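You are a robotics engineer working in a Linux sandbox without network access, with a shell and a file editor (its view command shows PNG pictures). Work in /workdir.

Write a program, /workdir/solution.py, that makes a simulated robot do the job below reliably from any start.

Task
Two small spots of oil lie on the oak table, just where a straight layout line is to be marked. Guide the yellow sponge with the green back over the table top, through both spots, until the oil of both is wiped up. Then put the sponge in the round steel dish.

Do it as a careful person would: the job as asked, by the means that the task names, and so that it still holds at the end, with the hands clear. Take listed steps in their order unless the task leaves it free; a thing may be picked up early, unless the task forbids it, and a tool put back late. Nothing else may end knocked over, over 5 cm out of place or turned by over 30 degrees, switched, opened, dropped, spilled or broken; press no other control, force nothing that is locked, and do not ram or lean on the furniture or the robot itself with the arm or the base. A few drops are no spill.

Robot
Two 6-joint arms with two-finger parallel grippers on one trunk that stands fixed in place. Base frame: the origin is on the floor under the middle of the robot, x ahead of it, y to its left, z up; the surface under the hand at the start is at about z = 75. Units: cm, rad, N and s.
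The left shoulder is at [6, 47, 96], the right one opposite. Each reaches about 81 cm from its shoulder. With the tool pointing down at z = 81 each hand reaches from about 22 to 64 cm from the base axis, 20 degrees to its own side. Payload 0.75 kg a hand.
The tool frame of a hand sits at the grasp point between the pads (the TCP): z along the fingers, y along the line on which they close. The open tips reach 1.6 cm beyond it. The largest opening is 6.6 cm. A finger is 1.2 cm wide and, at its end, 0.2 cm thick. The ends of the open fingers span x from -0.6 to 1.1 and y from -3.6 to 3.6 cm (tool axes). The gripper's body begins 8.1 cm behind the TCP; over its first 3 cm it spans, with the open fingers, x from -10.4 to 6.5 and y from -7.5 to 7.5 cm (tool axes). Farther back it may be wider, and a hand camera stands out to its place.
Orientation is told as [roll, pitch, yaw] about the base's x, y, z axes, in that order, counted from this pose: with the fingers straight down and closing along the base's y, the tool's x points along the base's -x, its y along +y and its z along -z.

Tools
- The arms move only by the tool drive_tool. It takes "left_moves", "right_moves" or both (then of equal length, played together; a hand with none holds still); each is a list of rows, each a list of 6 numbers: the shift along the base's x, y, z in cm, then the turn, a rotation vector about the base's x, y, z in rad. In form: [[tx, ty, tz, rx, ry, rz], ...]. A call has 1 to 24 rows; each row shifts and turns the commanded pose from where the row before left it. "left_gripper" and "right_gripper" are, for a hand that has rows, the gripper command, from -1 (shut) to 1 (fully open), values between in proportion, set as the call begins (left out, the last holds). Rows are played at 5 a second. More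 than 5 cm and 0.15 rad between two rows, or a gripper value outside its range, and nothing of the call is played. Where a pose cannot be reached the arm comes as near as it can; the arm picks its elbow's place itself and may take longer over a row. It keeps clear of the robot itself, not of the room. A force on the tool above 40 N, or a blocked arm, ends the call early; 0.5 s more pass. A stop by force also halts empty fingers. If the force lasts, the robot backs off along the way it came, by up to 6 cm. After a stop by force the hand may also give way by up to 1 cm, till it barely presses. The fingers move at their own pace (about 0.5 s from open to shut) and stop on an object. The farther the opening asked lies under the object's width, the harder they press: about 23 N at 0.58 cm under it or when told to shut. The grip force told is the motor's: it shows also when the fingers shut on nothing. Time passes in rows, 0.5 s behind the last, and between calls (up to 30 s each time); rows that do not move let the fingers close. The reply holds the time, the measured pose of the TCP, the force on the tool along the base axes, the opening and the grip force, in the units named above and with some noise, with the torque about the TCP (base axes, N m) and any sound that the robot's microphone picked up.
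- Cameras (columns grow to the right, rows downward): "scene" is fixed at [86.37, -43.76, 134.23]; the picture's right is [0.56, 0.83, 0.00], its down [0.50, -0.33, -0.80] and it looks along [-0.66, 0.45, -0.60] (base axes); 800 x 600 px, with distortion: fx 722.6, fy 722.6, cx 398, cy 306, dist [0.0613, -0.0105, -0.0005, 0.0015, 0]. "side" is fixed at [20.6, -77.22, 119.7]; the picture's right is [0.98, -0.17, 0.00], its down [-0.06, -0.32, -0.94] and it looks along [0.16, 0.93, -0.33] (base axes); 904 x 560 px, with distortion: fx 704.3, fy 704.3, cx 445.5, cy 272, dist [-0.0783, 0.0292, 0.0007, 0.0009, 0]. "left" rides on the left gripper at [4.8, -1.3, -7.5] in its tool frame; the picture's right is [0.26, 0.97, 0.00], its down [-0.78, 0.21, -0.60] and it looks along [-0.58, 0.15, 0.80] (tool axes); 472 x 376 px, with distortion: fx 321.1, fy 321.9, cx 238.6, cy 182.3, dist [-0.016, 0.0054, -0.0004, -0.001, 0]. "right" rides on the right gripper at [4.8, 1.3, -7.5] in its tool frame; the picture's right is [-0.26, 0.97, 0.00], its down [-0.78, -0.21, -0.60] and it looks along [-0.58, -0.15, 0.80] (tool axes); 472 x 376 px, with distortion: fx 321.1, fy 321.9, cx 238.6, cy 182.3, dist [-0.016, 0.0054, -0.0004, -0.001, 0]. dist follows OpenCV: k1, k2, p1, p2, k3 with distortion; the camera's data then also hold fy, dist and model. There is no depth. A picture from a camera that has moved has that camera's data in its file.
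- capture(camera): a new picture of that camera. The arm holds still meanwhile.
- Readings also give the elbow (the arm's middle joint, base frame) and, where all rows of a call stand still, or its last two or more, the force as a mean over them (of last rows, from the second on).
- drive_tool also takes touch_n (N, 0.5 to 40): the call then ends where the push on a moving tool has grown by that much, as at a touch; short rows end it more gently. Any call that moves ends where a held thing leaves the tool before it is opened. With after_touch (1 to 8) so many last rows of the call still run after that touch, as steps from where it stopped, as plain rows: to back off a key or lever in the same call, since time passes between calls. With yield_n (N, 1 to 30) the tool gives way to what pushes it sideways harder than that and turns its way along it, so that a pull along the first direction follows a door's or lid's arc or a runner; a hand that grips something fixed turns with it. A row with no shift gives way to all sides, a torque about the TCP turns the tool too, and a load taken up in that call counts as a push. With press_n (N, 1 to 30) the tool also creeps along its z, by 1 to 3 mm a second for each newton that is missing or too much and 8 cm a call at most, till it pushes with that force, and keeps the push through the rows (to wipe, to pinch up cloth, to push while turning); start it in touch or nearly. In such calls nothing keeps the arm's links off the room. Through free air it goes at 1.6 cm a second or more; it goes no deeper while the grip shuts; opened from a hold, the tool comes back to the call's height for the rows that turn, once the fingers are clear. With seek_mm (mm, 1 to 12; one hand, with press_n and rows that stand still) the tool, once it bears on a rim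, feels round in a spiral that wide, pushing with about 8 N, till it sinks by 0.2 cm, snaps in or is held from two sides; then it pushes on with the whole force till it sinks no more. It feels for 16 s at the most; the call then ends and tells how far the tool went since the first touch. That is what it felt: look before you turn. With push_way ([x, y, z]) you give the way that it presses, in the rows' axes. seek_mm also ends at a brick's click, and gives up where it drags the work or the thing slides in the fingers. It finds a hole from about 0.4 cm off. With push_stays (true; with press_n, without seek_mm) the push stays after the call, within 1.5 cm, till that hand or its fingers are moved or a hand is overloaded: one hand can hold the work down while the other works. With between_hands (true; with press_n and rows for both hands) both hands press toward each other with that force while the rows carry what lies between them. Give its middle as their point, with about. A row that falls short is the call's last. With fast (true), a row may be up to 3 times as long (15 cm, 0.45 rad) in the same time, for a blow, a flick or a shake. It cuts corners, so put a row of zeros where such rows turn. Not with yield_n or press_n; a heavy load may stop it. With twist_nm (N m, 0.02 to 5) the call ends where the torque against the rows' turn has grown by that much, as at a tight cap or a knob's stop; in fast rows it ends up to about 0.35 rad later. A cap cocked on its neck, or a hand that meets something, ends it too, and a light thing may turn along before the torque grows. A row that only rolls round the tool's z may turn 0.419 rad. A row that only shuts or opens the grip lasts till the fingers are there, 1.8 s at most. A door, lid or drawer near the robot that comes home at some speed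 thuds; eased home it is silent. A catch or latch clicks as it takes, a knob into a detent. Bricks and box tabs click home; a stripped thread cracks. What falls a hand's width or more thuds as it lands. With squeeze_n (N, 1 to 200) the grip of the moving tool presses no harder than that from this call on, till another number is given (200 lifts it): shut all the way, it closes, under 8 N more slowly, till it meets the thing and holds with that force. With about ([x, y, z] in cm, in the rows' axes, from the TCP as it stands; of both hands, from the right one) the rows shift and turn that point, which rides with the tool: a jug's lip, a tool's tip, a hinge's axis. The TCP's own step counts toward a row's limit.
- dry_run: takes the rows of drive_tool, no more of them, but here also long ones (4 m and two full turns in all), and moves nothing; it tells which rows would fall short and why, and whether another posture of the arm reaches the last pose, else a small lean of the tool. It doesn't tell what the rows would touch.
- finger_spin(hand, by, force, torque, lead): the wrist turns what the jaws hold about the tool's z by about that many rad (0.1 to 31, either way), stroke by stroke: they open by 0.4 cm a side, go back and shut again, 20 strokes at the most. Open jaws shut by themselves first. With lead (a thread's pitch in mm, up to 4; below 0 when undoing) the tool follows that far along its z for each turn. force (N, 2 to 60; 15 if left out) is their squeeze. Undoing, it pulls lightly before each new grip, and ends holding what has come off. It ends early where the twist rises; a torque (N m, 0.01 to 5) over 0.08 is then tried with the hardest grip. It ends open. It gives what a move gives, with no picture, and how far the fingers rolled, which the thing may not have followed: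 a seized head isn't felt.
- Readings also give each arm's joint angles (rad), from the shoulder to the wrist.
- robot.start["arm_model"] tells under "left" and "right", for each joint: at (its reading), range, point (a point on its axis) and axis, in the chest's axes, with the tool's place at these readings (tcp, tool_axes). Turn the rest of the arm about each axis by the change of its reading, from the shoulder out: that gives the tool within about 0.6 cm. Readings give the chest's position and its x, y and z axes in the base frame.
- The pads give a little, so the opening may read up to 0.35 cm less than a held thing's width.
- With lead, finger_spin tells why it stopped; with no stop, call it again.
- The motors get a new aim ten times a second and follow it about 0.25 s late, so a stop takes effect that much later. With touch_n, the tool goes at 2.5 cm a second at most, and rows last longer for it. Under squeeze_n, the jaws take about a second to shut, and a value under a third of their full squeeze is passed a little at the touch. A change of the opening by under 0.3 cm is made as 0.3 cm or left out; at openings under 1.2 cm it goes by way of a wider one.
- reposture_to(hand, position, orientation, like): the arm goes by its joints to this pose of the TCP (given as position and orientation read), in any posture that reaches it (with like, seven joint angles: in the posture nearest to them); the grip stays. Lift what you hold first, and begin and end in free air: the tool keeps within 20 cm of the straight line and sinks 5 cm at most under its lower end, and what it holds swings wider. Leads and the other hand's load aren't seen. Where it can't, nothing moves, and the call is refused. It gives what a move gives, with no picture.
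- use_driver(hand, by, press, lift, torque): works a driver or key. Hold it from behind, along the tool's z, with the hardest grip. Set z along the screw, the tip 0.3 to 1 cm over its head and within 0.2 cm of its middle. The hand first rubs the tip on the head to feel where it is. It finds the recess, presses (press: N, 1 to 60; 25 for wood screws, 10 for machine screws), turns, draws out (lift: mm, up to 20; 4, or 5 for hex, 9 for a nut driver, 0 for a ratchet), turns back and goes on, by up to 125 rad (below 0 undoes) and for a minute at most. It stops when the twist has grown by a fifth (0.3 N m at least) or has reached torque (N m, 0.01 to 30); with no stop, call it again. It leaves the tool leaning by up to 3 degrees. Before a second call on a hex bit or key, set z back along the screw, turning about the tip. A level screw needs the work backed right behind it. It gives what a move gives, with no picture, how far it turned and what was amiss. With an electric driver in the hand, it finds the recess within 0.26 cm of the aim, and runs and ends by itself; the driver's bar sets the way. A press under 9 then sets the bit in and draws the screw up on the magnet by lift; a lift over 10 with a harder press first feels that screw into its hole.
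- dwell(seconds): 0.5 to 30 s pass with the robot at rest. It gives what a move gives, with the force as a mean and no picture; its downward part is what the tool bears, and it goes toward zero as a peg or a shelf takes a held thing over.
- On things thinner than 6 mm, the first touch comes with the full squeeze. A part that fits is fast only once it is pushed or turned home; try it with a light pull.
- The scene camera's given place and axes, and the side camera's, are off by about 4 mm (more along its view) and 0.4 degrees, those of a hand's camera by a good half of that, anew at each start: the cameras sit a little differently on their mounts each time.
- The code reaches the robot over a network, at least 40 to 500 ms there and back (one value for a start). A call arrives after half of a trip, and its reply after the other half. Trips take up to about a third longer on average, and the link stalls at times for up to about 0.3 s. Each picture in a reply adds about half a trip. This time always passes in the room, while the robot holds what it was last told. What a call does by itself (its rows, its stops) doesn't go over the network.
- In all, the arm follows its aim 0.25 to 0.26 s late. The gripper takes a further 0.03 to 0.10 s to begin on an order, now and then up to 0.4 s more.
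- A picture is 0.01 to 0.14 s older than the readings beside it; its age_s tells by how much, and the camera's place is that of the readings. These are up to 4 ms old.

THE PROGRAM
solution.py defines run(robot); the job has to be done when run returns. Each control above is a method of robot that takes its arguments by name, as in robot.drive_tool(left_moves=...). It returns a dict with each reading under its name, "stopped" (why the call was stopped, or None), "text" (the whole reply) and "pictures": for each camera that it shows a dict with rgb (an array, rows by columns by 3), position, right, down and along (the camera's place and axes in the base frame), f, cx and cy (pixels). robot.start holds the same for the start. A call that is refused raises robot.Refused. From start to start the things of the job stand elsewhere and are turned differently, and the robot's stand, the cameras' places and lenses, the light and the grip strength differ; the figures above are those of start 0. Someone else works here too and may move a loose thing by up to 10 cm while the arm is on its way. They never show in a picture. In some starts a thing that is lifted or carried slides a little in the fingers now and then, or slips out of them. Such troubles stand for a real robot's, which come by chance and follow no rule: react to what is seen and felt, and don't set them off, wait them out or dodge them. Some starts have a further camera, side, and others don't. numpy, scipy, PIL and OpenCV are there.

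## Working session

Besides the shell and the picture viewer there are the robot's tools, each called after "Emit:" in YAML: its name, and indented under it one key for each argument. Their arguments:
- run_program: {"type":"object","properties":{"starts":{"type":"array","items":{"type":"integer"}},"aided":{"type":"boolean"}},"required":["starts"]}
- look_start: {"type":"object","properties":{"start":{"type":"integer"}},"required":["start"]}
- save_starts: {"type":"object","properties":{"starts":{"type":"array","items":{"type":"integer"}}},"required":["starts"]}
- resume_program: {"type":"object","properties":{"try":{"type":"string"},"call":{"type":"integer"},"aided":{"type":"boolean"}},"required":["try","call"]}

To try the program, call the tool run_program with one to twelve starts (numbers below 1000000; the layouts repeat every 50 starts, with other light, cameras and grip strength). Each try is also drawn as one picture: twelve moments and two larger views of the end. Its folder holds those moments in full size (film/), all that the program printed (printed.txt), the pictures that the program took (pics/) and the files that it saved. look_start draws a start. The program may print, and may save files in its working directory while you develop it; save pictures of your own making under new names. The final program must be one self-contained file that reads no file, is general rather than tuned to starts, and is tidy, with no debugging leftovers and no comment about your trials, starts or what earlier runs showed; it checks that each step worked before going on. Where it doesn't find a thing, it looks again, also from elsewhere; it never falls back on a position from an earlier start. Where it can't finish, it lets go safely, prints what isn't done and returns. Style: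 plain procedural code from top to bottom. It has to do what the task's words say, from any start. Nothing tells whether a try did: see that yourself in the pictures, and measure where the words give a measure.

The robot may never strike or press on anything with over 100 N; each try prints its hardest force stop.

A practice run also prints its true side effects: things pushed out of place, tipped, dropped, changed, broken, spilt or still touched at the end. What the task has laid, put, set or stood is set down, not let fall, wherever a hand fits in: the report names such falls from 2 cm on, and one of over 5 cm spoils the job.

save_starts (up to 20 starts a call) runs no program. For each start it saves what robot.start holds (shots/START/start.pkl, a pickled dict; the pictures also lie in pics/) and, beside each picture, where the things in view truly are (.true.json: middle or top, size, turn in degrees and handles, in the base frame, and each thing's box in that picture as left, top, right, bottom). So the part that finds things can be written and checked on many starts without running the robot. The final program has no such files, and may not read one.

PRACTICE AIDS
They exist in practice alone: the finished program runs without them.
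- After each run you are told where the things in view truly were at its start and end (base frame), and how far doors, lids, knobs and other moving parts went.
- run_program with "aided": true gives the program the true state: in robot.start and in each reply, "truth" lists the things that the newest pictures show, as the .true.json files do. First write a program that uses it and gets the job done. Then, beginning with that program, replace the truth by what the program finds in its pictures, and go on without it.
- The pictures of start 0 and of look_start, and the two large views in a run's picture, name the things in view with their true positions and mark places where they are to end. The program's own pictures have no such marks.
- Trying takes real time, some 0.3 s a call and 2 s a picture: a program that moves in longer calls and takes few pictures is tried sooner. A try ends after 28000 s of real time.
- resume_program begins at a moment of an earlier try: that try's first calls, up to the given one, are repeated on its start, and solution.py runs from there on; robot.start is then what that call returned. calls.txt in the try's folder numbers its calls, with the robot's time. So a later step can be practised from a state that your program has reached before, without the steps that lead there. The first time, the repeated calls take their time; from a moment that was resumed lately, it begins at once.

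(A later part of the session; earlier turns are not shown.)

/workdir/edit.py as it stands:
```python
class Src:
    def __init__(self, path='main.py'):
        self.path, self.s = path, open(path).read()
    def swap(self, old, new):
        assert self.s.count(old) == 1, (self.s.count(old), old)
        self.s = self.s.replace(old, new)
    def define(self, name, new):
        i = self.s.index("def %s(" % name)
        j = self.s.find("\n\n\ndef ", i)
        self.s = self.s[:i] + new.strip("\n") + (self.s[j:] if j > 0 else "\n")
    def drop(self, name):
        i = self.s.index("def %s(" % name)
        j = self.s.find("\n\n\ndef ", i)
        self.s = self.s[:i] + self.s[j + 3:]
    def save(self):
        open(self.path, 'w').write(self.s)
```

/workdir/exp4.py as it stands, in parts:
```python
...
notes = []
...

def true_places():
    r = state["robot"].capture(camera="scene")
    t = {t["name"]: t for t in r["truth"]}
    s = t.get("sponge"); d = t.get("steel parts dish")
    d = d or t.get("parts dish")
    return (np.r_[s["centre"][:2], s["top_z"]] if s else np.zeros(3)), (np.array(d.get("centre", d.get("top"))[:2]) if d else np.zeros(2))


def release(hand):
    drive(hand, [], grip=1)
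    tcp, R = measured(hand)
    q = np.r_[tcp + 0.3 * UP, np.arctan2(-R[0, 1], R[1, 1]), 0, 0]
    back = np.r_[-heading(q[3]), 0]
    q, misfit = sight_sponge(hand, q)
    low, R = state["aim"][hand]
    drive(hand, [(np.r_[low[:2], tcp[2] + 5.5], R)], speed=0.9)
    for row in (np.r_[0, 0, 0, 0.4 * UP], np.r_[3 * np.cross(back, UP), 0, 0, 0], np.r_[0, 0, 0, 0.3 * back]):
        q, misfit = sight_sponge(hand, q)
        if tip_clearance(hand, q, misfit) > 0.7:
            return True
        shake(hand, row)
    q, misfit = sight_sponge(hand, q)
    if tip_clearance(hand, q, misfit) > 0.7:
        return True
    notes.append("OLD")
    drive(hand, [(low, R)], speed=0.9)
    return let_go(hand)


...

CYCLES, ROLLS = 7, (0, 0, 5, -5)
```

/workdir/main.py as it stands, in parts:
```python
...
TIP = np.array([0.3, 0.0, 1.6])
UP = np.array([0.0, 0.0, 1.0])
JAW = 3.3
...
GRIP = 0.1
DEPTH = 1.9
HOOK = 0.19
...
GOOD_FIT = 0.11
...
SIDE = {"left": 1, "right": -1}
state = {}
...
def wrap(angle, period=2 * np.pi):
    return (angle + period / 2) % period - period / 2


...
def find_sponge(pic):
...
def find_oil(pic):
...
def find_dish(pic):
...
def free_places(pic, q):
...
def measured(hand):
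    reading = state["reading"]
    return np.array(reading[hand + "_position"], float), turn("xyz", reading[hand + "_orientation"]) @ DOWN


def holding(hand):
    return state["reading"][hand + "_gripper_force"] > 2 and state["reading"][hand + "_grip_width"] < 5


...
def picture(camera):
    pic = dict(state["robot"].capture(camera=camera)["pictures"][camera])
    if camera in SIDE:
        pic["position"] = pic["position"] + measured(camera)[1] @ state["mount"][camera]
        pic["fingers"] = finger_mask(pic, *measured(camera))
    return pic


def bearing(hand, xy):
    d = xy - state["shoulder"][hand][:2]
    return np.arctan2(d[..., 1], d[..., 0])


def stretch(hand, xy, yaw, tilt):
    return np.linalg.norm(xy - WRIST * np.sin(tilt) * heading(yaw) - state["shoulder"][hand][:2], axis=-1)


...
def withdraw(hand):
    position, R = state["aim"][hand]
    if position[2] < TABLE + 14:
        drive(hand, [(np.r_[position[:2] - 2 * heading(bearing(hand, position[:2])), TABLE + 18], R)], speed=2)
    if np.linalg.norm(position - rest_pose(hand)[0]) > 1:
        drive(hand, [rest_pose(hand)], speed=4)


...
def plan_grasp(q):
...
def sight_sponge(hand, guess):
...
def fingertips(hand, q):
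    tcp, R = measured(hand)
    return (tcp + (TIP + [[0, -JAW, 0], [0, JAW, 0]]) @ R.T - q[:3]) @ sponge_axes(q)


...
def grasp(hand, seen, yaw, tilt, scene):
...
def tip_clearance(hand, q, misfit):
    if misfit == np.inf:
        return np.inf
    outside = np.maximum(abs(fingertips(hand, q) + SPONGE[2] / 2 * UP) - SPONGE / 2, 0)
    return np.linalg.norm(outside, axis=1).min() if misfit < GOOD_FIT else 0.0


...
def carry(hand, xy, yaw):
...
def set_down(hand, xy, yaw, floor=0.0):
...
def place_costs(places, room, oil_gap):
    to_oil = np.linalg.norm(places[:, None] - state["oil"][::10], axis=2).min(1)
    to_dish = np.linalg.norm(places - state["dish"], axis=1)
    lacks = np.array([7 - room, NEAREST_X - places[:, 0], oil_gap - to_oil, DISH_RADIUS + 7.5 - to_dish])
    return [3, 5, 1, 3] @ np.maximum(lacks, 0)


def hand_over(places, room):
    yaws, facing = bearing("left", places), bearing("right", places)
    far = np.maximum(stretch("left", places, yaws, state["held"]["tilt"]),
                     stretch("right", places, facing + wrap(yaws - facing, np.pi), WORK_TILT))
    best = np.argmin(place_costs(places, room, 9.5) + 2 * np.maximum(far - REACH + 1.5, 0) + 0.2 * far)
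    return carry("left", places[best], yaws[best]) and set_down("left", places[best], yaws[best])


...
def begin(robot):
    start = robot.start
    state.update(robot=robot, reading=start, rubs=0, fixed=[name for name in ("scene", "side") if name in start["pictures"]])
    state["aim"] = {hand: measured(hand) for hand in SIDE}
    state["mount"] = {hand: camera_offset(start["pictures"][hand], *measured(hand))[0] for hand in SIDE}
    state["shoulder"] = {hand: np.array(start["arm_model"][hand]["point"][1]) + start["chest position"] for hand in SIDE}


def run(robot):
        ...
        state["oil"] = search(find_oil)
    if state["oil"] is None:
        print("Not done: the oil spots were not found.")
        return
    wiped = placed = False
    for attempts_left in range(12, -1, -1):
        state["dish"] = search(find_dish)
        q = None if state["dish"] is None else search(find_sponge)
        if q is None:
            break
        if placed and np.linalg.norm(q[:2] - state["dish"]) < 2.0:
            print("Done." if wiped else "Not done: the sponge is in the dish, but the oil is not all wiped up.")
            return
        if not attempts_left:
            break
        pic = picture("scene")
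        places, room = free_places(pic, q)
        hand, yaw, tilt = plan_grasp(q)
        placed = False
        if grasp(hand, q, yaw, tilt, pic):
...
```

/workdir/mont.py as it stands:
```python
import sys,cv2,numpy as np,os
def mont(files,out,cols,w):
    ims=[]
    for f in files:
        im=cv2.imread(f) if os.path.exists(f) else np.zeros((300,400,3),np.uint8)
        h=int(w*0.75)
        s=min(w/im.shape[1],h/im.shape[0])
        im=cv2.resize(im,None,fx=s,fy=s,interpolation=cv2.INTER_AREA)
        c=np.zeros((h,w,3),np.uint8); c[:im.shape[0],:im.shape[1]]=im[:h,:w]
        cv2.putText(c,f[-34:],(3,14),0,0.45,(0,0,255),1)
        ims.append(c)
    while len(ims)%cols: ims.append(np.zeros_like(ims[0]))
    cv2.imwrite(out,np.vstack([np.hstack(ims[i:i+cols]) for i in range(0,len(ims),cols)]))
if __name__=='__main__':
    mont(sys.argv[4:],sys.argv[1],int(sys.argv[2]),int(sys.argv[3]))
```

Emit:
run_program:
  starts: [14,15,20,21]
  aided: true

```text
start 14: the program ran to its end; ended at 249 s after 182 calls; force stops 1, the hardest at 40 N; side effects: none; picture: runs/019_start14/film.png
truly, at the start (base frame, cm): sponge middle [32.7, 12.4, 76.6]; parts dish top [51.2, -3.1, 76.4], turned 85.0 degrees; steel parts dish middle [51.2, -3.1, 77.1], turned 85.0 degrees; hex key middle [49.5, 29.0, 75.2], turned -86.0 degrees
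truly, at the end (base frame, cm): sponge middle [49.6, -4.7, 79.3]; parts dish top [51.2, -3.1, 76.4], turned 85.0 degrees; steel parts dish middle [51.2, -3.1, 77.1], turned 85.0 degrees; blue practice cube middle [49.3, 43.5, 76.8], turned -90.0 degrees; red practice cube middle [49.3, 47.3, 76.8], turned -92.0 degrees; green practice cube middle [49.3, 39.7, 76.8], turned -88.0 degrees; cube tray middle [51.2, 43.5, 75.8], turned -90.0 degrees; black practice cube middle [53.1, 43.5, 76.8], turned -89.0 degrees; yellow practice cube middle [53.1, 47.3, 76.8], turned -91.0 degrees; hex key middle [49.5, 29.0, 75.2], turned -86.0 degrees; thumb screw middle [52.5, 54.8, 76.4], turned -90.0 degrees; thumb screw middle [52.5, 58.4, 76.4], turned -90.0 degrees; thumb screw middle [52.5, 62.0, 76.4], turned -90.0 degrees; yellow box stop release knob middle [68.5, 44.7, 87.4], turned to -0.0 degrees (shut 0.0, open 40.0); yellow box stop button middle [68.5, 44.7, 86.2], slid to -0.0 (shut 0.0, open 0.5); yellow stop box middle [68.5, 45.4, 82.3], turned -90.0 degrees
truly, parts that move: yellow box stop release knob turns from 0 (shut) to 40 (open) degrees: -0 at the start, -0 to -0 on the way, -0 at the end; yellow box stop button slides from 0 (shut) to 5 (open) mm: -0 at the start, -0 to -0 on the way, -0 at the end
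l g5 drop 0.5 [-0.2 0.0 -1.8/-1.8] [-0.6 0.0 2.1/2.1]
r g5 r0 drop 0.5 [0.6 -0.0 -1.7/-1.4] [0.0 0.0 -0.8/-0.4] SHAKE [-0.0 0.0 -0.8/-0.4] SHAKE [-0.0 0.0 -0.8/-0.4] SHAKE [-0.0 1.1 1.6/2.0] off 1.2
r g5 r5 drop -2.3 [0.1 -0.0 -1.2/-0.6] [-0.1 -0.0 -1.4/-0.6] SHAKE [-0.1 -0.0 -1.4/-0.7] SHAKE [-0.1 -0.0 -1.3/-0.6] SHAKE [-0.1 -0.1 -1.4/-0.7] OLD [-0.1 -0.0 -1.3/-0.6] [2.3 0.2 0.4/1.1 m2.1] SHAKE [7.3 -0.3 -3.2/-2.3 m0.7] SHAKE [-2.2 -0.7 0.6/0.8 m0.4] SHAKE [-1.8 -1.5 -0.6/0.4 m0.5] SHAKE [-1.6 -1.2 1.8/-0.2 m0.4] SHAKE [-1.8 -1.2 2.5/0.3 m0.5] SHAKE off 4.2
r g1 [-4.8 -0.3 1.7/3.7] drop 0.0 [-1.9 0.4 1.9/1.5 m0.1] [-6.5 -1.1 5.3/7.4 m0.7] SHAKE [-7.4 -0.9 7.4/9.5] off 4.2
r g1 [-4.9 -0.3 1.9/3.7] drop 0.0 [-1.9 -0.2 1.8/2.7 m0.2] [-6.7 -0.9 5.5/7.5 m0.6] SHAKE [-7.4 -0.9 7.3/9.3] off 4.2
r g1 [-5.1 -0.2 1.8/3.7] drop 0.0 [-2.0 0.5 2.1/1.7 m0.1] [-6.9 -0.8 5.6/7.6 m0.8] SHAKE [-7.5 -0.9 7.4/9.5] off 4.2
r g4 [-5.2 -0.4 1.8/3.9] [0.7 -0.3 -0.4/0.8] [0.5 0.2 -3.9/-1.1] [4.0 -1.3 -4.1/-4.5 m0.4] drop 3.4 [-0.9 -0.5 -0.1/-0.4] [-2.2 -0.3 -0.7/-1.4 m0.4] SHAKE [-1.7 0.3 0.1/1.1] SHAKE [-2.3 0.1 0.2/1.8] SHAKE [-2.0 0.2 1.3/3.1] off 2.3

start 15: the program crashed; ended at 250 s after 164 calls; force stops 0; side effects: sponge was laid on the spill, not wiped over it; picture: runs/019_start15/film.png
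truly, at the start (base frame, cm): sponge middle [44.5, 8.8, 76.6]; parts dish top [52.0, -15.0, 76.4], turned -90.0 degrees; hex key middle [49.5, 19.0, 75.2], turned -86.0 degrees; green practice cube middle [49.3, 29.7, 76.8], turned -88.0 degrees; steel parts dish middle [52.0, -15.0, 77.1], turned -90.0 degrees; blue practice cube middle [49.3, 33.5, 76.8], turned -90.0 degrees; cube tray middle [51.2, 33.5, 75.8], turned -90.0 degrees; black practice cube middle [53.1, 33.5, 76.8], turned -89.0 degrees; red practice cube middle [49.3, 37.3, 76.8], turned -92.0 degrees; yellow practice cube middle [53.1, 37.3, 76.8], turned -91.0 degrees
truly, at the end (base frame, cm): sponge middle [52.4, -15.4, 79.7]; parts dish top [52.5, -15.5, 76.4], turned -103.0 degrees; red practice cube middle [49.3, 37.3, 76.8], turned -92.0 degrees; blue practice cube middle [49.3, 33.5, 76.8], turned -90.0 degrees; thumb screw middle [52.5, 44.8, 76.4], turned -90.0 degrees; green practice cube middle [49.3, 29.7, 76.8], turned -88.0 degrees; yellow practice cube middle [53.1, 37.3, 76.8], turned -91.0 degrees; thumb screw middle [52.5, 48.4, 76.4], turned -90.0 degrees; cube tray middle [51.2, 33.5, 75.8], turned -90.0 degrees; thumb screw middle [52.5, 52.0, 76.4], turned -90.0 degrees; black practice cube middle [53.1, 33.5, 76.8], turned -89.0 degrees; hex key middle [49.5, 19.0, 75.2], turned -86.0 degrees; yellow box stop release knob middle [68.5, 34.7, 87.4], turned to -0.0 degrees (shut 0.0, open 40.0); yellow box stop button middle [68.5, 34.7, 86.2], slid to -0.0 (shut 0.0, open 0.5); yellow stop box middle [68.5, 35.4, 82.3], turned -90.0 degrees; turntable disc middle [44.5, -81.0, 82.2], turned to 0.0 degrees (shut 0.0, open 360.0)
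truly, parts that move: yellow box stop release knob turns from 0 (shut) to 40 (open) degrees: -0 at the start, -0 to -0 on the way, -0 at the end; yellow box stop button slides from 0 (shut) to 5 (open) mm: -0 at the start, -0 to -0 on the way, -0 at the end; turntable disc turns from 0 (shut) to 360 (open) degrees: 0 at the start, 0 to 0 on the way, 0 at the end
l g5 drop 1.0 [-0.5 -0.1 -1.1/-1.1] [-1.4 -0.0 2.9/2.9]
r g6 r0 drop 1.3 [0.2 0.1 -0.6/-1.0] [-0.4 -0.0 3.3/2.7] off 0.6
r g5 r5 drop 0.3 [0.2 0.1 -2.2/-1.5] [-0.6 -0.0 1.5/2.1] off 0.9
r g5 r-5 drop 0.7 [-0.0 0.1 -1.6/-2.2] [-0.8 0.0 2.0/1.4] off 0.5
r g5 [0.1 -0.2 6.1/4.5] [1.1 0.9 3.4/2.1] [0.6 0.9 0.4/-0.8] [0.1 0.3 0.1/-2.4] [-0.5 -0.6 -3.0/0.1 m1.9] drop 0.0 [-0.5 -0.6 -2.5/0.6 m2.0] [-0.6 -1.3 0.4/3.2 m0.9] SHAKE [-0.4 -1.6 0.7/3.3 m0.9] SHAKE [-1.4 -2.4 2.3/3.8 m0.9] SHAKE [-1.5 -2.3 3.9/5.5 m1.1] OLD [-1.2 -4.7 -1.3/5.0 m2.3] [-0.9 4.0 2.9/3.8 m1.6] SHAKE [-0.2 -2.6 -1.0/0.1 m0.6] SHAKE [-0.8 -2.6 -1.4/-1.0 m0.5] SHAKE [1.0 4.1 -3.2/-2.9 m0.3] SHAKE [4.2 3.2 -3.2/-5.0 m0.3] SHAKE [3.7 2.8 -9.2/-8.8 m1.2] SHAKE off 0.1 DISH [ 0.5 -0.5]
Traceback (most recent call last):
  File "solution.py", line 779, in run
    places, room = free_places(pic, q)
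                   ~~~~~~~~~~~^^^^^^^^
  File "solution.py", line 286, in free_places
    corners = sponge_corners(q, 1.2)
  File "solution.py", line 186, in sponge_corners
    return q[:3] + np.array([[1, 1, 0], [1, -1, 0], [-1, -1, 0], [-1, 1, 0]]) * (SPONGE / 2 + margin) @ sponge_axes(q).T
           ~^^^^
TypeError: 'NoneType' object is not subscriptable

start 20: the program ran to its end; ended at 286 s after 213 calls; force stops 0; side effects: none; picture: runs/019_start20/film.png
truly, at the start (base frame, cm): sponge middle [46.4, 16.9, 76.6]; parts dish top [52.0, -5.0, 76.4], turned -90.0 degrees; steel parts dish middle [52.0, -5.0, 77.1], turned -90.0 degrees; hex key middle [49.5, 29.0, 75.2], turned -86.0 degrees; green practice cube middle [49.3, 39.7, 76.8], turned -88.0 degrees; blue practice cube middle [49.3, 43.5, 76.8], turned -90.0 degrees
truly, at the end (base frame, cm): sponge middle [51.6, -6.1, 78.0]; parts dish top [52.0, -5.4, 76.4], turned -93.0 degrees; turntable power switch middle [30.2, -60.0, 82.3], turned to 0.0 degrees (shut 0.0, open 60.0); blue practice cube middle [49.3, 43.5, 76.8], turned -90.0 degrees; red practice cube middle [49.3, 47.3, 76.8], turned -92.0 degrees; green practice cube middle [49.3, 39.7, 76.8], turned -88.0 degrees; cube tray middle [51.2, 43.5, 75.8], turned -90.0 degrees; black practice cube middle [53.1, 43.5, 76.8], turned -89.0 degrees; yellow practice cube middle [53.1, 47.3, 76.8], turned -91.0 degrees; thumb screw middle [52.5, 54.8, 76.4], turned -90.0 degrees; hex key middle [49.5, 29.0, 75.2], turned -86.0 degrees; turntable disc middle [44.5, -71.0, 82.2], turned to 0.0 degrees (shut 0.0, open 360.0); thumb screw middle [52.5, 58.4, 76.4], turned -90.0 degrees; thumb screw middle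 [52.5, 62.0, 76.4], turned -90.0 degrees; yellow box stop release knob middle [68.5, 44.7, 87.4], turned to -0.0 degrees (shut 0.0, open 40.0); yellow box stop button middle [68.5, 44.7, 86.2], slid to -0.0 (shut 0.0, open 0.5)
truly, parts that move: yellow box stop release knob turns from 0 (shut) to 40 (open) degrees: -0 at the start, -0 to -0 on the way, -0 at the end; yellow box stop button slides from 0 (shut) to 5 (open) mm: -0 at the start, -0 to -0 on the way, -0 at the end; turntable power switch turns from 0 (shut) to 60 (open) degrees: 0 at the start, 0 to 0 on the way, 0 at the end; turntable disc turns from 0 (shut) to 360 (open) degrees: 0 at the start, 0 to 0 on the way, 0 at the end
l g5 drop 0.8 [-0.0 0.0 -0.9/-1.1] [-0.9 -0.3 -0.3/2.2] SHAKE [-0.9 0.5 1.8/3.3]
r g5 r0 drop 0.4 [0.7 0.0 -1.6/-1.1] [-0.1 0.1 -0.2/-0.1] SHAKE [-0.1 -0.5 1.4/1.9] off 0.6
r g6 r5 drop 1.1 [0.0 0.0 -1.4/-0.6] [-0.2 -0.0 -1.7/-0.8] SHAKE [-0.2 0.0 -1.6/-0.8] SHAKE [-0.1 0.0 -1.6/-0.8] SHAKE [-0.2 -0.0 -1.6/-0.8] OLD [-0.2 0.0 -1.6/-0.7] [-4.5 0.0 2.1/2.9] off 1.0 DISH [ 0.  -0.4]
r g5 r-5 drop 0.7 [0.1 0.1 -1.0/-1.4] [-0.5 0.2 2.4/1.9] off 0.5
r g5 r0 drop 0.8 [0.1 -0.0 -1.3/-1.2] [-0.6 0.1 2.1/2.3] off 0.4
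r g5 r0 drop 0.9 [0.0 0.1 -1.1/-1.0] [-0.8 0.0 2.3/2.4] off 0.5
r g5 r5 drop 1.1 [-0.1 0.0 -1.6/-0.9] [-0.4 0.1 1.9/2.6] off 0.8

start 21: the program ran to its end; ended at 332 s after 226 calls; force stops 0; side effects: none; picture: runs/019_start21/film.png
truly, at the start (base frame, cm): sponge middle [37.7, 7.1, 76.6]; parts dish top [50.8, -7.8, 76.4], turned 2.0 degrees; hex key middle [49.5, 24.0, 75.2], turned -86.0 degrees; steel parts dish middle [50.8, -7.8, 77.1], turned 2.0 degrees; green practice cube middle [49.3, 34.7, 76.8], turned -88.0 degrees; blue practice cube middle [49.3, 38.5, 76.8], turned -90.0 degrees; black practice cube middle [53.1, 38.5, 76.8], turned -89.0 degrees; cube tray middle [51.2, 38.5, 75.8], turned -90.0 degrees; red practice cube middle [49.3, 42.3, 76.8], turned -92.0 degrees
truly, at the end (base frame, cm): sponge middle [48.4, -10.6, 79.5]; parts dish top [50.2, -8.5, 76.4], turned 5.0 degrees; turntable power switch middle [30.2, -65.0, 82.3], turned to 0.0 degrees (shut 0.0, open 60.0); red practice cube middle [49.3, 42.3, 76.8], turned -92.0 degrees; blue practice cube middle [49.3, 38.5, 76.8], turned -90.0 degrees; green practice cube middle [49.3, 34.7, 76.8], turned -88.0 degrees; turntable mode switch middle [30.2, -70.5, 82.3], turned to 0.0 degrees (shut 0.0, open 60.0); yellow practice cube middle [53.1, 42.3, 76.8], turned -91.0 degrees; cube tray middle [51.2, 38.5, 75.8], turned -90.0 degrees; black practice cube middle [53.1, 38.5, 76.8], turned -89.0 degrees; thumb screw middle [52.5, 49.8, 76.4], turned -90.0 degrees; thumb screw middle [52.5, 53.4, 76.4], turned -90.0 degrees; thumb screw middle [52.5, 57.0, 76.4], turned -90.0 degrees; turntable speed switch middle [30.2, -76.0, 82.3],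 turned to 0.0 degrees (shut 0.0, open 60.0); hex key middle [49.5, 24.0, 75.2], turned -86.0 degrees; turntable disc middle [44.5, -76.0, 82.2], turned to 0.0 degrees (shut 0.0, open 360.0)
truly, parts that move: yellow box stop release knob turns from 0 (shut) to 40 (open) degrees: -0 at the start, -0 to -0 on the way, -0 at the end; turntable power switch turns from 0 (shut) to 60 (open) degrees: 0 at the start, 0 to 0 on the way, 0 at the end; turntable mode switch turns from 0 (shut) to 60 (open) degrees: 0 at the start, 0 to 0 on the way, 0 at the end; turntable speed switch turns from 0 (shut) to 60 (open) degrees: 0 at the start, 0 to 0 on the way, 0 at the end; turntable disc turns from 0 (shut) to 360 (open) degrees: 0 at the start, 0 to 0 on the way, 0 at the end; yellow box stop button slides from 0 (shut) to 5 (open) mm: -0 at the start, -0 to -0 on the way, -0 at the end
r g5 r0 drop 0.4 [0.8 -0.0 -1.3/-0.9] [0.1 0.1 1.2/1.6] off 0.2
r g5 r0 drop 0.6 [0.2 -0.0 -1.4/-1.1] [-0.6 0.1 1.1/1.4] off 0.6
r g5 r5 drop 0.9 [-0.1 0.1 -1.8/-1.0] [5.9 0.4 -7.0/-5.4 m1.2] SHAKE [-3.5 0.7 -4.5/-3.0 m0.9] SHAKE [-4.5 0.3 -5.0/-4.3 m0.5] SHAKE [-4.6 1.8 -5.9/-3.4 m0.4] OLD [0.1 -1.4 -1.4/-0.4] [-5.3 1.2 1.8/2.6] off 1.2 DISH [-0.5 -0.5]
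r g5 r-5 drop 0.9 [0.8 0.1 -0.6/-0.9] [0.1 0.1 1.8/1.5] off 0.7
r g5 r0 drop 0.6 [0.3 -0.0 -1.5/-1.3] [-0.4 0.1 1.1/1.4] off 0.4
r g5 r0 drop 0.8 [0.0 -0.0 -1.4/-1.3] [-0.7 0.1 2.1/2.2] off 0.5
r g5 r5 drop -1.7 [0.0 0.0 -1.7/-1.0] [-0.1 -0.0 -1.9/-1.2] SHAKE [-0.1 0.0 -1.8/-1.1] SHAKE [-0.1 0.0 -1.9/-1.2] SHAKE [-0.1 -0.0 -1.9/-1.2] OLD [-0.1 0.0 -1.9/-1.2] [-2.1 0.0 -1.7/-2.2 m0.3] SHAKE [0.9 -0.0 -0.5/0.7 m1.7] SHAKE [-0.9 -3.0 2.0/2.2 m1.0] SHAKE [-2.0 -5.0 2.9/3.0] off 2.8 DISH [-0.1 -0.2]
```

```bash
cd /workdir && cat > e.py <<'EOF'
from edit import Src
s = Src()
s.drop("slide")
s.define("let_go", '''
def rise(hand, z):
    for lead in (1.0, 0.3, 0.3):
        lack = z - measured(hand)[0][2]
        position, R = state["aim"][hand]
        if lack < 0.3 or not drive(hand, [(position + (lack + lead) * UP, R)], speed=0.9):
            return


def level_jaws(hand, tips):
    position, R = state["aim"][hand]
    roll = np.clip((tips[0, 2] - tips[1, 2]) / (2 * JAW), -0.15, 0.15)
    level = Rotation.from_rotvec(roll * np.cross(R[:, 1], UP)).as_matrix() @ R
    if abs(roll) > 0.02:
        drive(hand, [(position + (R - level) @ TIP, level)], speed=0.3)


def let_go(hand):
    low, resting = state["aim"][hand][0], np.inf
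    for attempt in range(6):
        drive(hand, [], grip=1)
        tcp, R = measured(hand)
        q, misfit = sight_sponge(hand, np.r_[tcp + 0.3 * UP, np.arctan2(-R[0, 1], R[1, 1]), 0, 0])
        if tip_clearance(hand, q, misfit) > 0.6:
            return True
        tips = fingertips(hand, q) if misfit < GOOD_FIT else np.full((2, 3), -DEPTH)
        resting = min(resting, tcp[2] - tips[:, 2].mean())
        if attempt == 0:
            level_jaws(hand, tips)
        rise(hand, resting + 1.3)
        q, misfit = sight_sponge(hand, q)
        if tip_clearance(hand, q, misfit) > 0.6:
            return True
        drive(hand, [], grip=GRIP)
        if not holding(hand):
            return True
        depth = -fingertips(hand, q)[:, 2].mean() if misfit < GOOD_FIT else DEPTH
        drive(hand, [(np.r_[low[:2], resting - depth + 0.9], state["aim"][hand][1])], speed=0.7)
    return False
''')
s.save()
EOF
python3 e.py && python3 - <<'EOF'
s = open('/workdir/exp4.py').read()
i, j = s.index("def release"), s.index("def run")
s = s[:i] + '''_drive = drive


def drive(hand, poses, speed=2.5, grip=None):
    r = _drive(hand, poses, speed, grip)
    if grip == GRIP:
        notes.append("SQ%.0f" % state["reading"][hand + "_gripper_force"])
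    return r


''' + s[j:]
s = s.replace("        release(hand)\n", "        notes.append(str(let_go(hand))[0])\n").replace("        places, room = free_places(pic, q)\n", "        if q is None:\n            return\n        places, room = free_places(pic, q)\n")
s = s.replace("(0, 0, 5, -5)", "(0, 5, 5, 8, -5)")
open('/workdir/exp4.py', 'w').write(s)
EOF
cat main.py exp4.py > solution.py
```

```text
(no output)
```

Emit:
run_program:
  starts: [14,15,20,21]
  aided: true

```text
start 14: the program ran to its end; ended at 275 s after 202 calls; force stops 0; side effects: none; picture: runs/020_start14/film.png
truly, at the start (base frame, cm): sponge middle [32.7, 12.4, 76.6]; parts dish top [51.2, -3.1, 76.4], turned 85.0 degrees; steel parts dish middle [51.2, -3.1, 77.1], turned 85.0 degrees; hex key middle [49.5, 29.0, 75.2], turned -86.0 degrees
truly, at the end (base frame, cm): sponge middle [51.5, -3.1, 78.0]; parts dish top [51.2, -3.1, 76.4], turned 85.0 degrees; turntable power switch middle [30.2, -60.0, 82.3], turned to 0.0 degrees (shut 0.0, open 60.0); blue practice cube middle [49.3, 43.5, 76.8], turned -90.0 degrees; red practice cube middle [49.3, 47.3, 76.8], turned -92.0 degrees; green practice cube middle [49.3, 39.7, 76.8], turned -88.0 degrees; cube tray middle [51.2, 43.5, 75.8], turned -90.0 degrees; black practice cube middle [53.1, 43.5, 76.8], turned -89.0 degrees; yellow practice cube middle [53.1, 47.3, 76.8], turned -91.0 degrees; turntable disc middle [44.5, -71.0, 82.2], turned to 0.0 degrees (shut 0.0, open 360.0); thumb screw middle [52.5, 54.8, 76.4], turned -90.0 degrees; hex key middle [49.5, 29.0, 75.2], turned -86.0 degrees; thumb screw middle [52.5, 58.4, 76.4], turned -90.0 degrees; thumb screw middle [52.5, 62.0, 76.4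], turned -90.0 degrees; yellow box stop release knob middle [68.5, 44.7, 87.4], turned to -0.0 degrees (shut 0.0, open 40.0); yellow box stop button middle [68.5, 44.7, 86.2], slid to -0.0 (shut 0.0, open 0.5)
truly, parts that move: yellow box stop release knob turns from 0 (shut) to 40 (open) degrees: -0 at the start, -0 to -0 on the way, -0 at the end; yellow box stop button slides from 0 (shut) to 5 (open) mm: -0 at the start, -0 to -0 on the way, -0 at the end; turntable power switch turns from 0 (shut) to 60 (open) degrees: 0 at the start, 0 to 0 on the way, 0 at the end; turntable disc turns from 0 (shut) to 360 (open) degrees: 0 at the start, 0 to 0 on the way, 0 at the end
l g6 drop 0.6 [-0.3 0.1 -1.6/-1.6] [-0.8 0.0 1.7/1.8] T
r g8 [0.2 0.4 5.9/5.0] [0.8 0.8 3.6/2.2] [0.1 1.0 0.1/-1.3] [0.2 0.7 -3.6/-4.8] [-0.1 0.1 2.5/0.4] [0.6 -0.6 2.5/2.1] [0.2 1.3 0.7/-0.3] [0.5 -0.3 2.4/1.0] drop 0.0 [0.3 1.0 0.9/-0.2] T off 20.3
r g6 r5 drop 0.9 [0.8 -0.0 -1.4/-0.6] [0.1 0.1 1.6/1.8] T off 0.4
r g6 r8 drop 1.4 [0.2 -0.1 -1.2/-0.1] [-0.7 0.5 1.4/1.5] T off 0.4
r g6 r-5 drop 0.9 [0.6 0.0 -0.4/-0.8] [-0.1 -0.1 1.3/1.3] T off 0.1
r g6 r0 drop 1.2 [0.4 -0.1 -0.0/0.0] [-0.8 -0.1 -0.2/1.6] SQ0 T off 0.7
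r g6 r5 drop 1.2 [0.1 0.0 -1.5/-0.9] [-0.8 0.1 1.5/1.6] T off 0.3

start 15: the program ran to its end; ended at 295 s after 203 calls; force stops 0; side effects: none; picture: runs/020_start15/film.png
truly, at the start (base frame, cm): sponge middle [44.5, 8.8, 76.6]; parts dish top [52.0, -15.0, 76.4], turned -90.0 degrees; hex key middle [49.5, 19.0, 75.2], turned -86.0 degrees; green practice cube middle [49.3, 29.7, 76.8], turned -88.0 degrees; steel parts dish middle [52.0, -15.0, 77.1], turned -90.0 degrees; blue practice cube middle [49.3, 33.5, 76.8], turned -90.0 degrees; cube tray middle [51.2, 33.5, 75.8], turned -90.0 degrees; black practice cube middle [53.1, 33.5, 76.8], turned -89.0 degrees; red practice cube middle [49.3, 37.3, 76.8], turned -92.0 degrees; yellow practice cube middle [53.1, 37.3, 76.8], turned -91.0 degrees
truly, at the end (base frame, cm): sponge middle [52.6, -14.4, 79.7]; parts dish top [52.0, -15.0, 76.4], turned -90.0 degrees; red practice cube middle [49.3, 37.3, 76.8], turned -92.0 degrees; blue practice cube middle [49.3, 33.5, 76.8], turned -90.0 degrees; green practice cube middle [49.3, 29.7, 76.8], turned -88.0 degrees; thumb screw middle [52.5, 44.8, 76.4], turned -90.0 degrees; yellow practice cube middle [53.1, 37.3, 76.8], turned -91.0 degrees; thumb screw middle [52.5, 48.4, 76.4], turned -90.0 degrees; cube tray middle [51.2, 33.5, 75.8], turned -90.0 degrees; black practice cube middle [53.1, 33.5, 76.8], turned -89.0 degrees; thumb screw middle [52.5, 52.0, 76.4], turned -90.0 degrees; hex key middle [49.5, 19.0, 75.2], turned -86.0 degrees; yellow box stop release knob middle [68.5, 34.7, 87.4], turned to -0.0 degrees (shut 0.0, open 40.0); yellow box stop button middle [68.5, 34.7, 86.2], slid to -0.0 (shut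 0.0, open 0.5); turntable disc middle [44.5, -81.0, 82.2], turned to 0.0 degrees (shut 0.0, open 360.0); steel parts dish middle [52.0, -15.0, 77.1], turned -90.0 degrees
truly, parts that move: yellow box stop release knob turns from 0 (shut) to 40 (open) degrees: -0 at the start, -0 to -0 on the way, -0 at the end; yellow box stop button slides from 0 (shut) to 5 (open) mm: -0 at the start, -0 to -0 on the way, -0 at the end; turntable disc turns from 0 (shut) to 360 (open) degrees: 0 at the start, 0 to 0 on the way, 0 at the end
l g6 drop 0.8 [-0.4 0.0 -1.4/-1.5] [-0.9 -0.1 -0.3/1.9] SQ0 T
r g6 [-1.1 1.0 4.7/3.8] [0.9 0.3 3.3/2.0] [0.8 0.6 0.6/-0.7] [0.4 0.6 0.0/-2.3] [0.1 0.2 0.5/-0.7] [-0.0 0.1 -2.0/-0.8] drop 0.0 [0.0 0.1 -2.0/-0.8] [-0.3 0.2 1.3/1.7] T off 26.7
r g6 [-1.2 0.7 4.5/3.6] [1.1 0.4 3.5/2.1] [0.6 0.6 0.6/-0.6] [0.4 0.6 0.1/-2.4] [-0.1 0.1 0.4/-0.9] [0.2 0.1 -2.2/-0.8] drop 0.0 [0.1 0.1 -2.2/-0.8] [-0.1 0.3 1.2/1.9] T off 26.4
r g6 r8 drop 0.1 [0.7 0.1 -1.5/-1.0] [-0.2 -0.1 1.6/0.8] T off 1.5
r g6 r-5 drop 0.8 [0.2 0.1 -1.2/-1.6] [-0.6 -0.5 1.7/1.7] T off 0.8
r g6 r0 drop 0.6 [0.3 0.1 -0.8/-0.8] [-0.4 0.0 1.6/1.6] T off 0.6
r g6 r5 drop -1.2 [-0.6 -0.7 -2.8/-1.4 m0.8] [-0.7 -1.2 0.6/2.8 m0.8] SQ0 T off 0.8

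start 20: the program ran to its end; ended at 222 s after 169 calls; force stops 0; side effects: sponge was laid on the spill, not wiped over it; picture: runs/020_start20/film.png
truly, at the start (base frame, cm): sponge middle [46.4, 16.9, 76.6]; parts dish top [52.0, -5.0, 76.4], turned -90.0 degrees; steel parts dish middle [52.0, -5.0, 77.1], turned -90.0 degrees; hex key middle [49.5, 29.0, 75.2], turned -86.0 degrees; green practice cube middle [49.3, 39.7, 76.8], turned -88.0 degrees; blue practice cube middle [49.3, 43.5, 76.8], turned -90.0 degrees
truly, at the end (base frame, cm): sponge middle [51.6, -4.7, 79.7]; parts dish top [52.0, -5.0, 76.4], turned -90.0 degrees; turntable power switch middle [30.2, -60.0, 82.3], turned to 0.0 degrees (shut 0.0, open 60.0); blue practice cube middle [49.3, 43.5, 76.8], turned -90.0 degrees; red practice cube middle [49.3, 47.3, 76.8], turned -92.0 degrees; green practice cube middle [49.3, 39.7, 76.8], turned -88.0 degrees; cube tray middle [51.2, 43.5, 75.8], turned -90.0 degrees; black practice cube middle [53.1, 43.5, 76.8], turned -89.0 degrees; yellow practice cube middle [53.1, 47.3, 76.8], turned -91.0 degrees; hex key middle [49.5, 29.0, 75.2], turned -86.0 degrees; thumb screw middle [52.5, 54.8, 76.4], turned -90.0 degrees; turntable disc middle [44.5, -71.0, 82.2], turned to 0.0 degrees (shut 0.0, open 360.0); thumb screw middle [52.5, 58.4, 76.4], turned -90.0 degrees; thumb screw middle [52.5, 62.0, 76.4], turned -90.0 degrees; yellow box stop release knob middle [68.5, 44.7, 87.4], turned to -0.0 degrees (shut 0.0, open 40.0); yellow box stop button middle [68.5, 44.7, 86.2], slid to -0.0 (shut 0.0, open 0.5)
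truly, parts that move: yellow box stop release knob turns from 0 (shut) to 40 (open) degrees: -0 at the start, -0 to -0 on the way, -0 at the end; yellow box stop button slides from 0 (shut) to 5 (open) mm: -0 at the start, -0 to -0 on the way, -0 at the end; turntable power switch turns from 0 (shut) to 60 (open) degrees: 0 at the start, 0 to 0 on the way, 0 at the end; turntable disc turns from 0 (shut) to 360 (open) degrees: 0 at the start, 0 to 0 on the way, 0 at the end
l g6 drop 0.7 [-0.0 0.0 -1.0/-1.1] [-0.9 -0.1 -0.4/1.8] SQ0 T
l g6 drop 0.7 [-0.4 -0.0 -1.3/-1.3] [-1.2 0.0 1.6/1.6] T
r g6 r5 drop 0.5 [0.8 0.0 -1.8/-0.7] [0.7 0.0 -1.6/-2.0] SQ7 [0.2 0.0 -0.5/-0.4] [-0.7 0.1 1.3/-0.3] SQ0 T off 0.8
r g5 [-0.6 0.1 4.7/4.2] [0.5 0.6 3.0/1.8] [0.1 0.5 0.2/-1.1] [0.2 -0.1 0.4/-0.9] [0.5 -0.2 -0.9/-0.9] drop 0.0 [0.5 -0.2 -0.9/-1.0] [0.5 -0.5 1.5/1.6] T off 0.9
r g6 r-5 drop 0.7 [0.4 0.1 -0.6/-1.0] [-0.3 0.1 1.6/1.6] T off 0.3
r g5 [-0.2 -0.2 4.2/6.1] [0.8 -1.0 2.0/3.3] [0.4 -1.1 -0.8/0.4] [0.0 -0.2 -1.9/0.1] [1.9 -1.1 -3.4/-4.0 m0.1] drop 0.0 [2.9 -5.0 -5.2/-6.1] T off 0.5

start 21: the program ran to its end; ended at 219 s after 153 calls; force stops 0; side effects: none; picture: runs/020_start21/film.png
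truly, at the start (base frame, cm): sponge middle [37.7, 7.1, 76.6]; parts dish top [50.8, -7.8, 76.4], turned 2.0 degrees; hex key middle [49.5, 24.0, 75.2], turned -86.0 degrees; steel parts dish middle [50.8, -7.8, 77.1], turned 2.0 degrees; green practice cube middle [49.3, 34.7, 76.8], turned -88.0 degrees; blue practice cube middle [49.3, 38.5, 76.8], turned -90.0 degrees; black practice cube middle [53.1, 38.5, 76.8], turned -89.0 degrees; cube tray middle [51.2, 38.5, 75.8], turned -90.0 degrees; red practice cube middle [49.3, 42.3, 76.8], turned -92.0 degrees
truly, at the end (base frame, cm): sponge middle [50.1, -6.8, 79.7]; parts dish top [50.8, -7.8, 76.4], turned 2.0 degrees; turntable power switch middle [30.2, -65.0, 82.3], turned to 0.0 degrees (shut 0.0, open 60.0); red practice cube middle [49.3, 42.3, 76.8], turned -92.0 degrees; blue practice cube middle [49.3, 38.5, 76.8], turned -90.0 degrees; green practice cube middle [49.3, 34.7, 76.8], turned -88.0 degrees; turntable mode switch middle [30.2, -70.5, 82.3], turned to 0.0 degrees (shut 0.0, open 60.0); yellow practice cube middle [53.1, 42.3, 76.8], turned -91.0 degrees; cube tray middle [51.2, 38.5, 75.8], turned -90.0 degrees; black practice cube middle [53.1, 38.5, 76.8], turned -89.0 degrees; thumb screw middle [52.5, 49.8, 76.4], turned -90.0 degrees; thumb screw middle [52.5, 53.4, 76.4], turned -90.0 degrees; thumb screw middle [52.5, 57.0, 76.4], turned -90.0 degrees; turntable speed switch middle [30.2, -76.0, 82.3], turned to 0.0 degrees (shut 0.0, open 60.0); hex key middle [49.5, 24.0, 75.2], turned -86.0 degrees; turntable disc middle [44.5, -76.0, 82.2], turned to 0.0 degrees (shut 0.0, open 360.0)
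truly, parts that move: yellow box stop release knob turns from 0 (shut) to 40 (open) degrees: -0 at the start, -0 to -0 on the way, -0 at the end; turntable power switch turns from 0 (shut) to 60 (open) degrees: 0 at the start, 0 to 0 on the way, 0 at the end; turntable mode switch turns from 0 (shut) to 60 (open) degrees: 0 at the start, 0 to 0 on the way, 0 at the end; turntable speed switch turns from 0 (shut) to 60 (open) degrees: 0 at the start, 0 to 0 on the way, 0 at the end; turntable disc turns from 0 (shut) to 360 (open) degrees: 0 at the start, 0 to 0 on the way, 0 at the end; yellow box stop button slides from 0 (shut) to 5 (open) mm: -0 at the start, -0 to -0 on the way, -0 at the end
r g6 r0 drop 0.3 [0.6 -0.0 -1.3/-0.9] [-0.1 0.1 1.5/1.5] T off 0.2
r g7 r5 drop 1.2 [-0.1 0.0 -1.8/-1.0] [-0.9 0.2 1.4/1.4] T off 0.4
r g7 r5 drop 1.1 [0.0 0.1 -1.8/-0.9] [-1.0 0.1 1.5/1.5] T off 0.4
r g6 r8 drop 1.3 [-0.0 0.1 -2.2/-1.0] [-0.9 0.1 1.2/1.4] T off 0.5
r g6 r-5 drop -1.0 [-1.2 -0.3 1.8/-0.0 m0.8] [-0.8 0.4 5.9/4.8 m1.0] SQ0 T off 1.2
```

```bash
cd /workdir && ls runs/020_start21/pics/*right.png | tail -9 | xargs -n1 basename | tr '\n' ' '; echo; ls runs/020_start15/pics/*right.png | head -9 | xargs -n1 basename | tr '\n' ' '; python3 mont.py view/m.png 6 300 $(ls runs/020_start21/pics/*right.png | tail -9 | head -8) $(ls runs/020_start21/pics/*scene.png | tail -4) $(ls runs/020_start15/pics/*right.png | sed -n 2,7p)  $(ls runs/020_start14/pics/*right.png | sed -n 2,7p)
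```

```text
139_right.png 148_right.png 150_right.png 152_right.png 154_right.png 157_right.png 160_right.png 168_right.png 171_right.png 
000_right.png 047_right.png 049_right.png 052_right.png 054_right.png 057_right.png 059_right.png 062_right.png 067_right.png 
```

View /workdir/view/m.png

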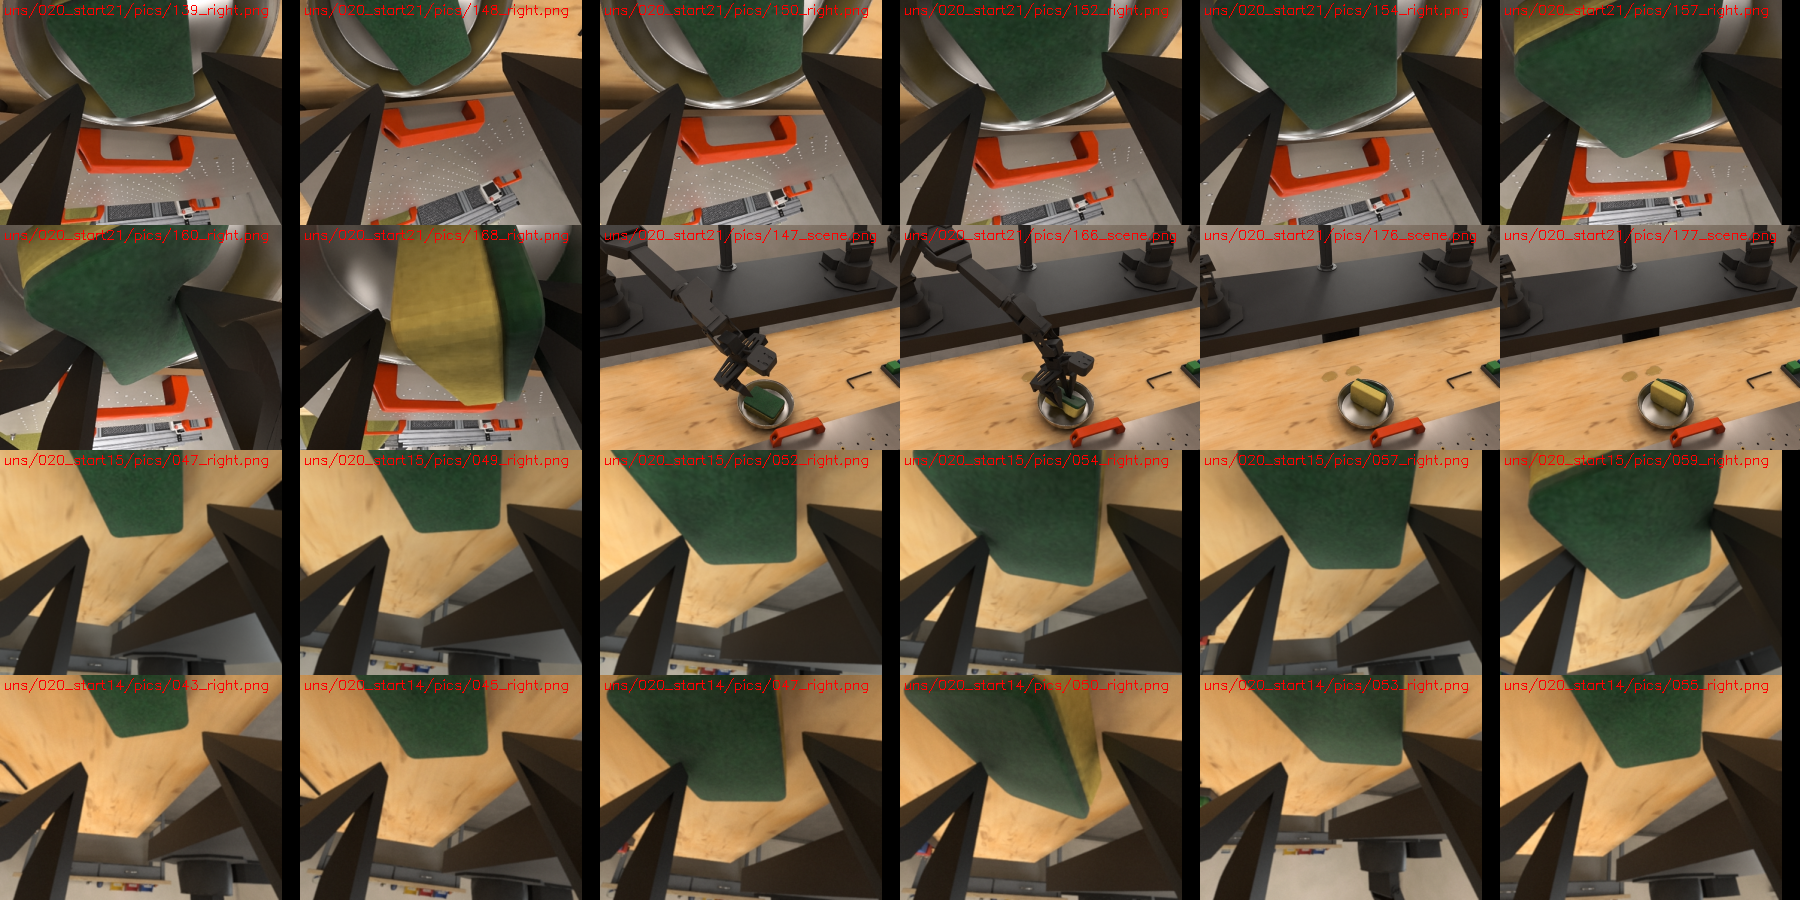

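```bash
cd /workdir && cat > e.py <<'EOF'
from edit import Src
s = Src()
s.swap("HOOK = 0.19\n", "HOOK = 0.27\n")
s.swap('''        if height > 2.8 or gap < -0.25:
            target, speed = (1.1, 1.5, HOOK), 0.8
        elif height > -0.25:
            target, speed, untouched = (0.5, -0.6, HOOK), 0.4, q
        elif gap > 0.25:
            target, speed = (-0.3, -0.7, HOOK), 0.25
''', '''        if height > 2.8 or gap < -0.25:
            target, speed = (1.1, 1.5, HOOK), 0.8
        elif height > -0.25:
            target, speed, untouched = (0.5, -0.6, HOOK), 0.4, q
        elif np.linalg.norm(q[4:] - untouched[4:]) > 0.1:
            return False
        elif gap > 0.25:
            target, speed = (-0.3, np.clip(height, -1.0, -0.7), HOOK), 0.25
''')
s.swap("[(-0.3, -0.9, 0.03), (-0.5, -DEPTH, 0)]", "[(-0.5, -1.0, 0.05), (-0.7, -DEPTH, 0)]")
s.swap('''    if misfit > 1.5 * GOOD_FIT or tips[:, 2].max() > -1.1 or np.any(abs(tips[:, :2].mean(0)) > [1.5, 0.45]):
        return False
''', '''    if misfit > GOOD_FIT or tips[:, 2].max() > -1.2 or np.ptp(tips[:, 2]) > 0.8:
        return False
    if np.any(abs(tips[:, :2].mean(0)) > [1.5, 0.45]) or np.linalg.norm(q[4:] - untouched[4:]) > 0.15:
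        return False
''')
s.save()
EOF
python3 e.py && python3 - <<'EOF'
s = open('/workdir/exp4.py').read()
s = s[:s.index("def true_places")] + s[s.index("_drive = drive"):s.index("def run")] + '''
_s2 = sight_sponge
leans = []


def sight_sponge(hand, guess):
    q, m = _s2(hand, guess)
    leans.append(q[4:])
    return q, m


def run(robot):
    begin(robot)
    for hand in SIDE:
        withdraw(hand)
    state["oil"] = find_oil(robot.start["pictures"]["scene"])
    rng = np.random.default_rng(int(1000 * abs(robot.start["left_position"][1])))
    for k in range(CYCLES):
        pic = picture("scene")
        state["dish"] = find_dish(pic) if find_dish(pic) is not None else state["dish"]
        q = find_sponge(pic)
        if q is None:
            print("LOST")
            return
        places, room = free_places(pic, q)
        hand, yaw, tilt = plan_grasp(q)
        notes.clear(); leans.clear()
        ok = grasp(hand, q, yaw, tilt, pic)
        print(hand[0], "%.1f" % wrap(yaw - bearing(hand, q[:2])), "n%d" % len(leans), *(notes[-3:-1] if ok else ["FAIL"] + notes), "L%.0f" % np.degrees(np.linalg.norm(leans[-1] - leans[1])) if len(leans) > 1 else "", end=" | ")
        notes.clear()
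        if ok and hand == "left":
            hand_over(places, room)
        elif ok:
            good = places[(place_costs(places, room, 9) == 0) & (stretch(hand, places, bearing(hand, places), 0.2) < 59)]
            xy = good[rng.integers(len(good))]
            yaw = bearing(hand, xy) + rng.uniform(-1.2, 1.2)
            if stretch(hand, xy, yaw, tilt) > 58:
                yaw = bearing(hand, xy)
            carry(hand, xy, yaw); set_down(hand, xy, yaw)
        r = let_go(hand)
        print(*(notes if len(notes) > 2 or not r else [notes[0][-10:]]), "" if r else "STUCK")
        withdraw(hand)


CYCLES = 8
'''
open('/workdir/exp5.py', 'w').write(s)
EOF
cat main.py exp5.py > solution.py
```

```text
(no output)
```

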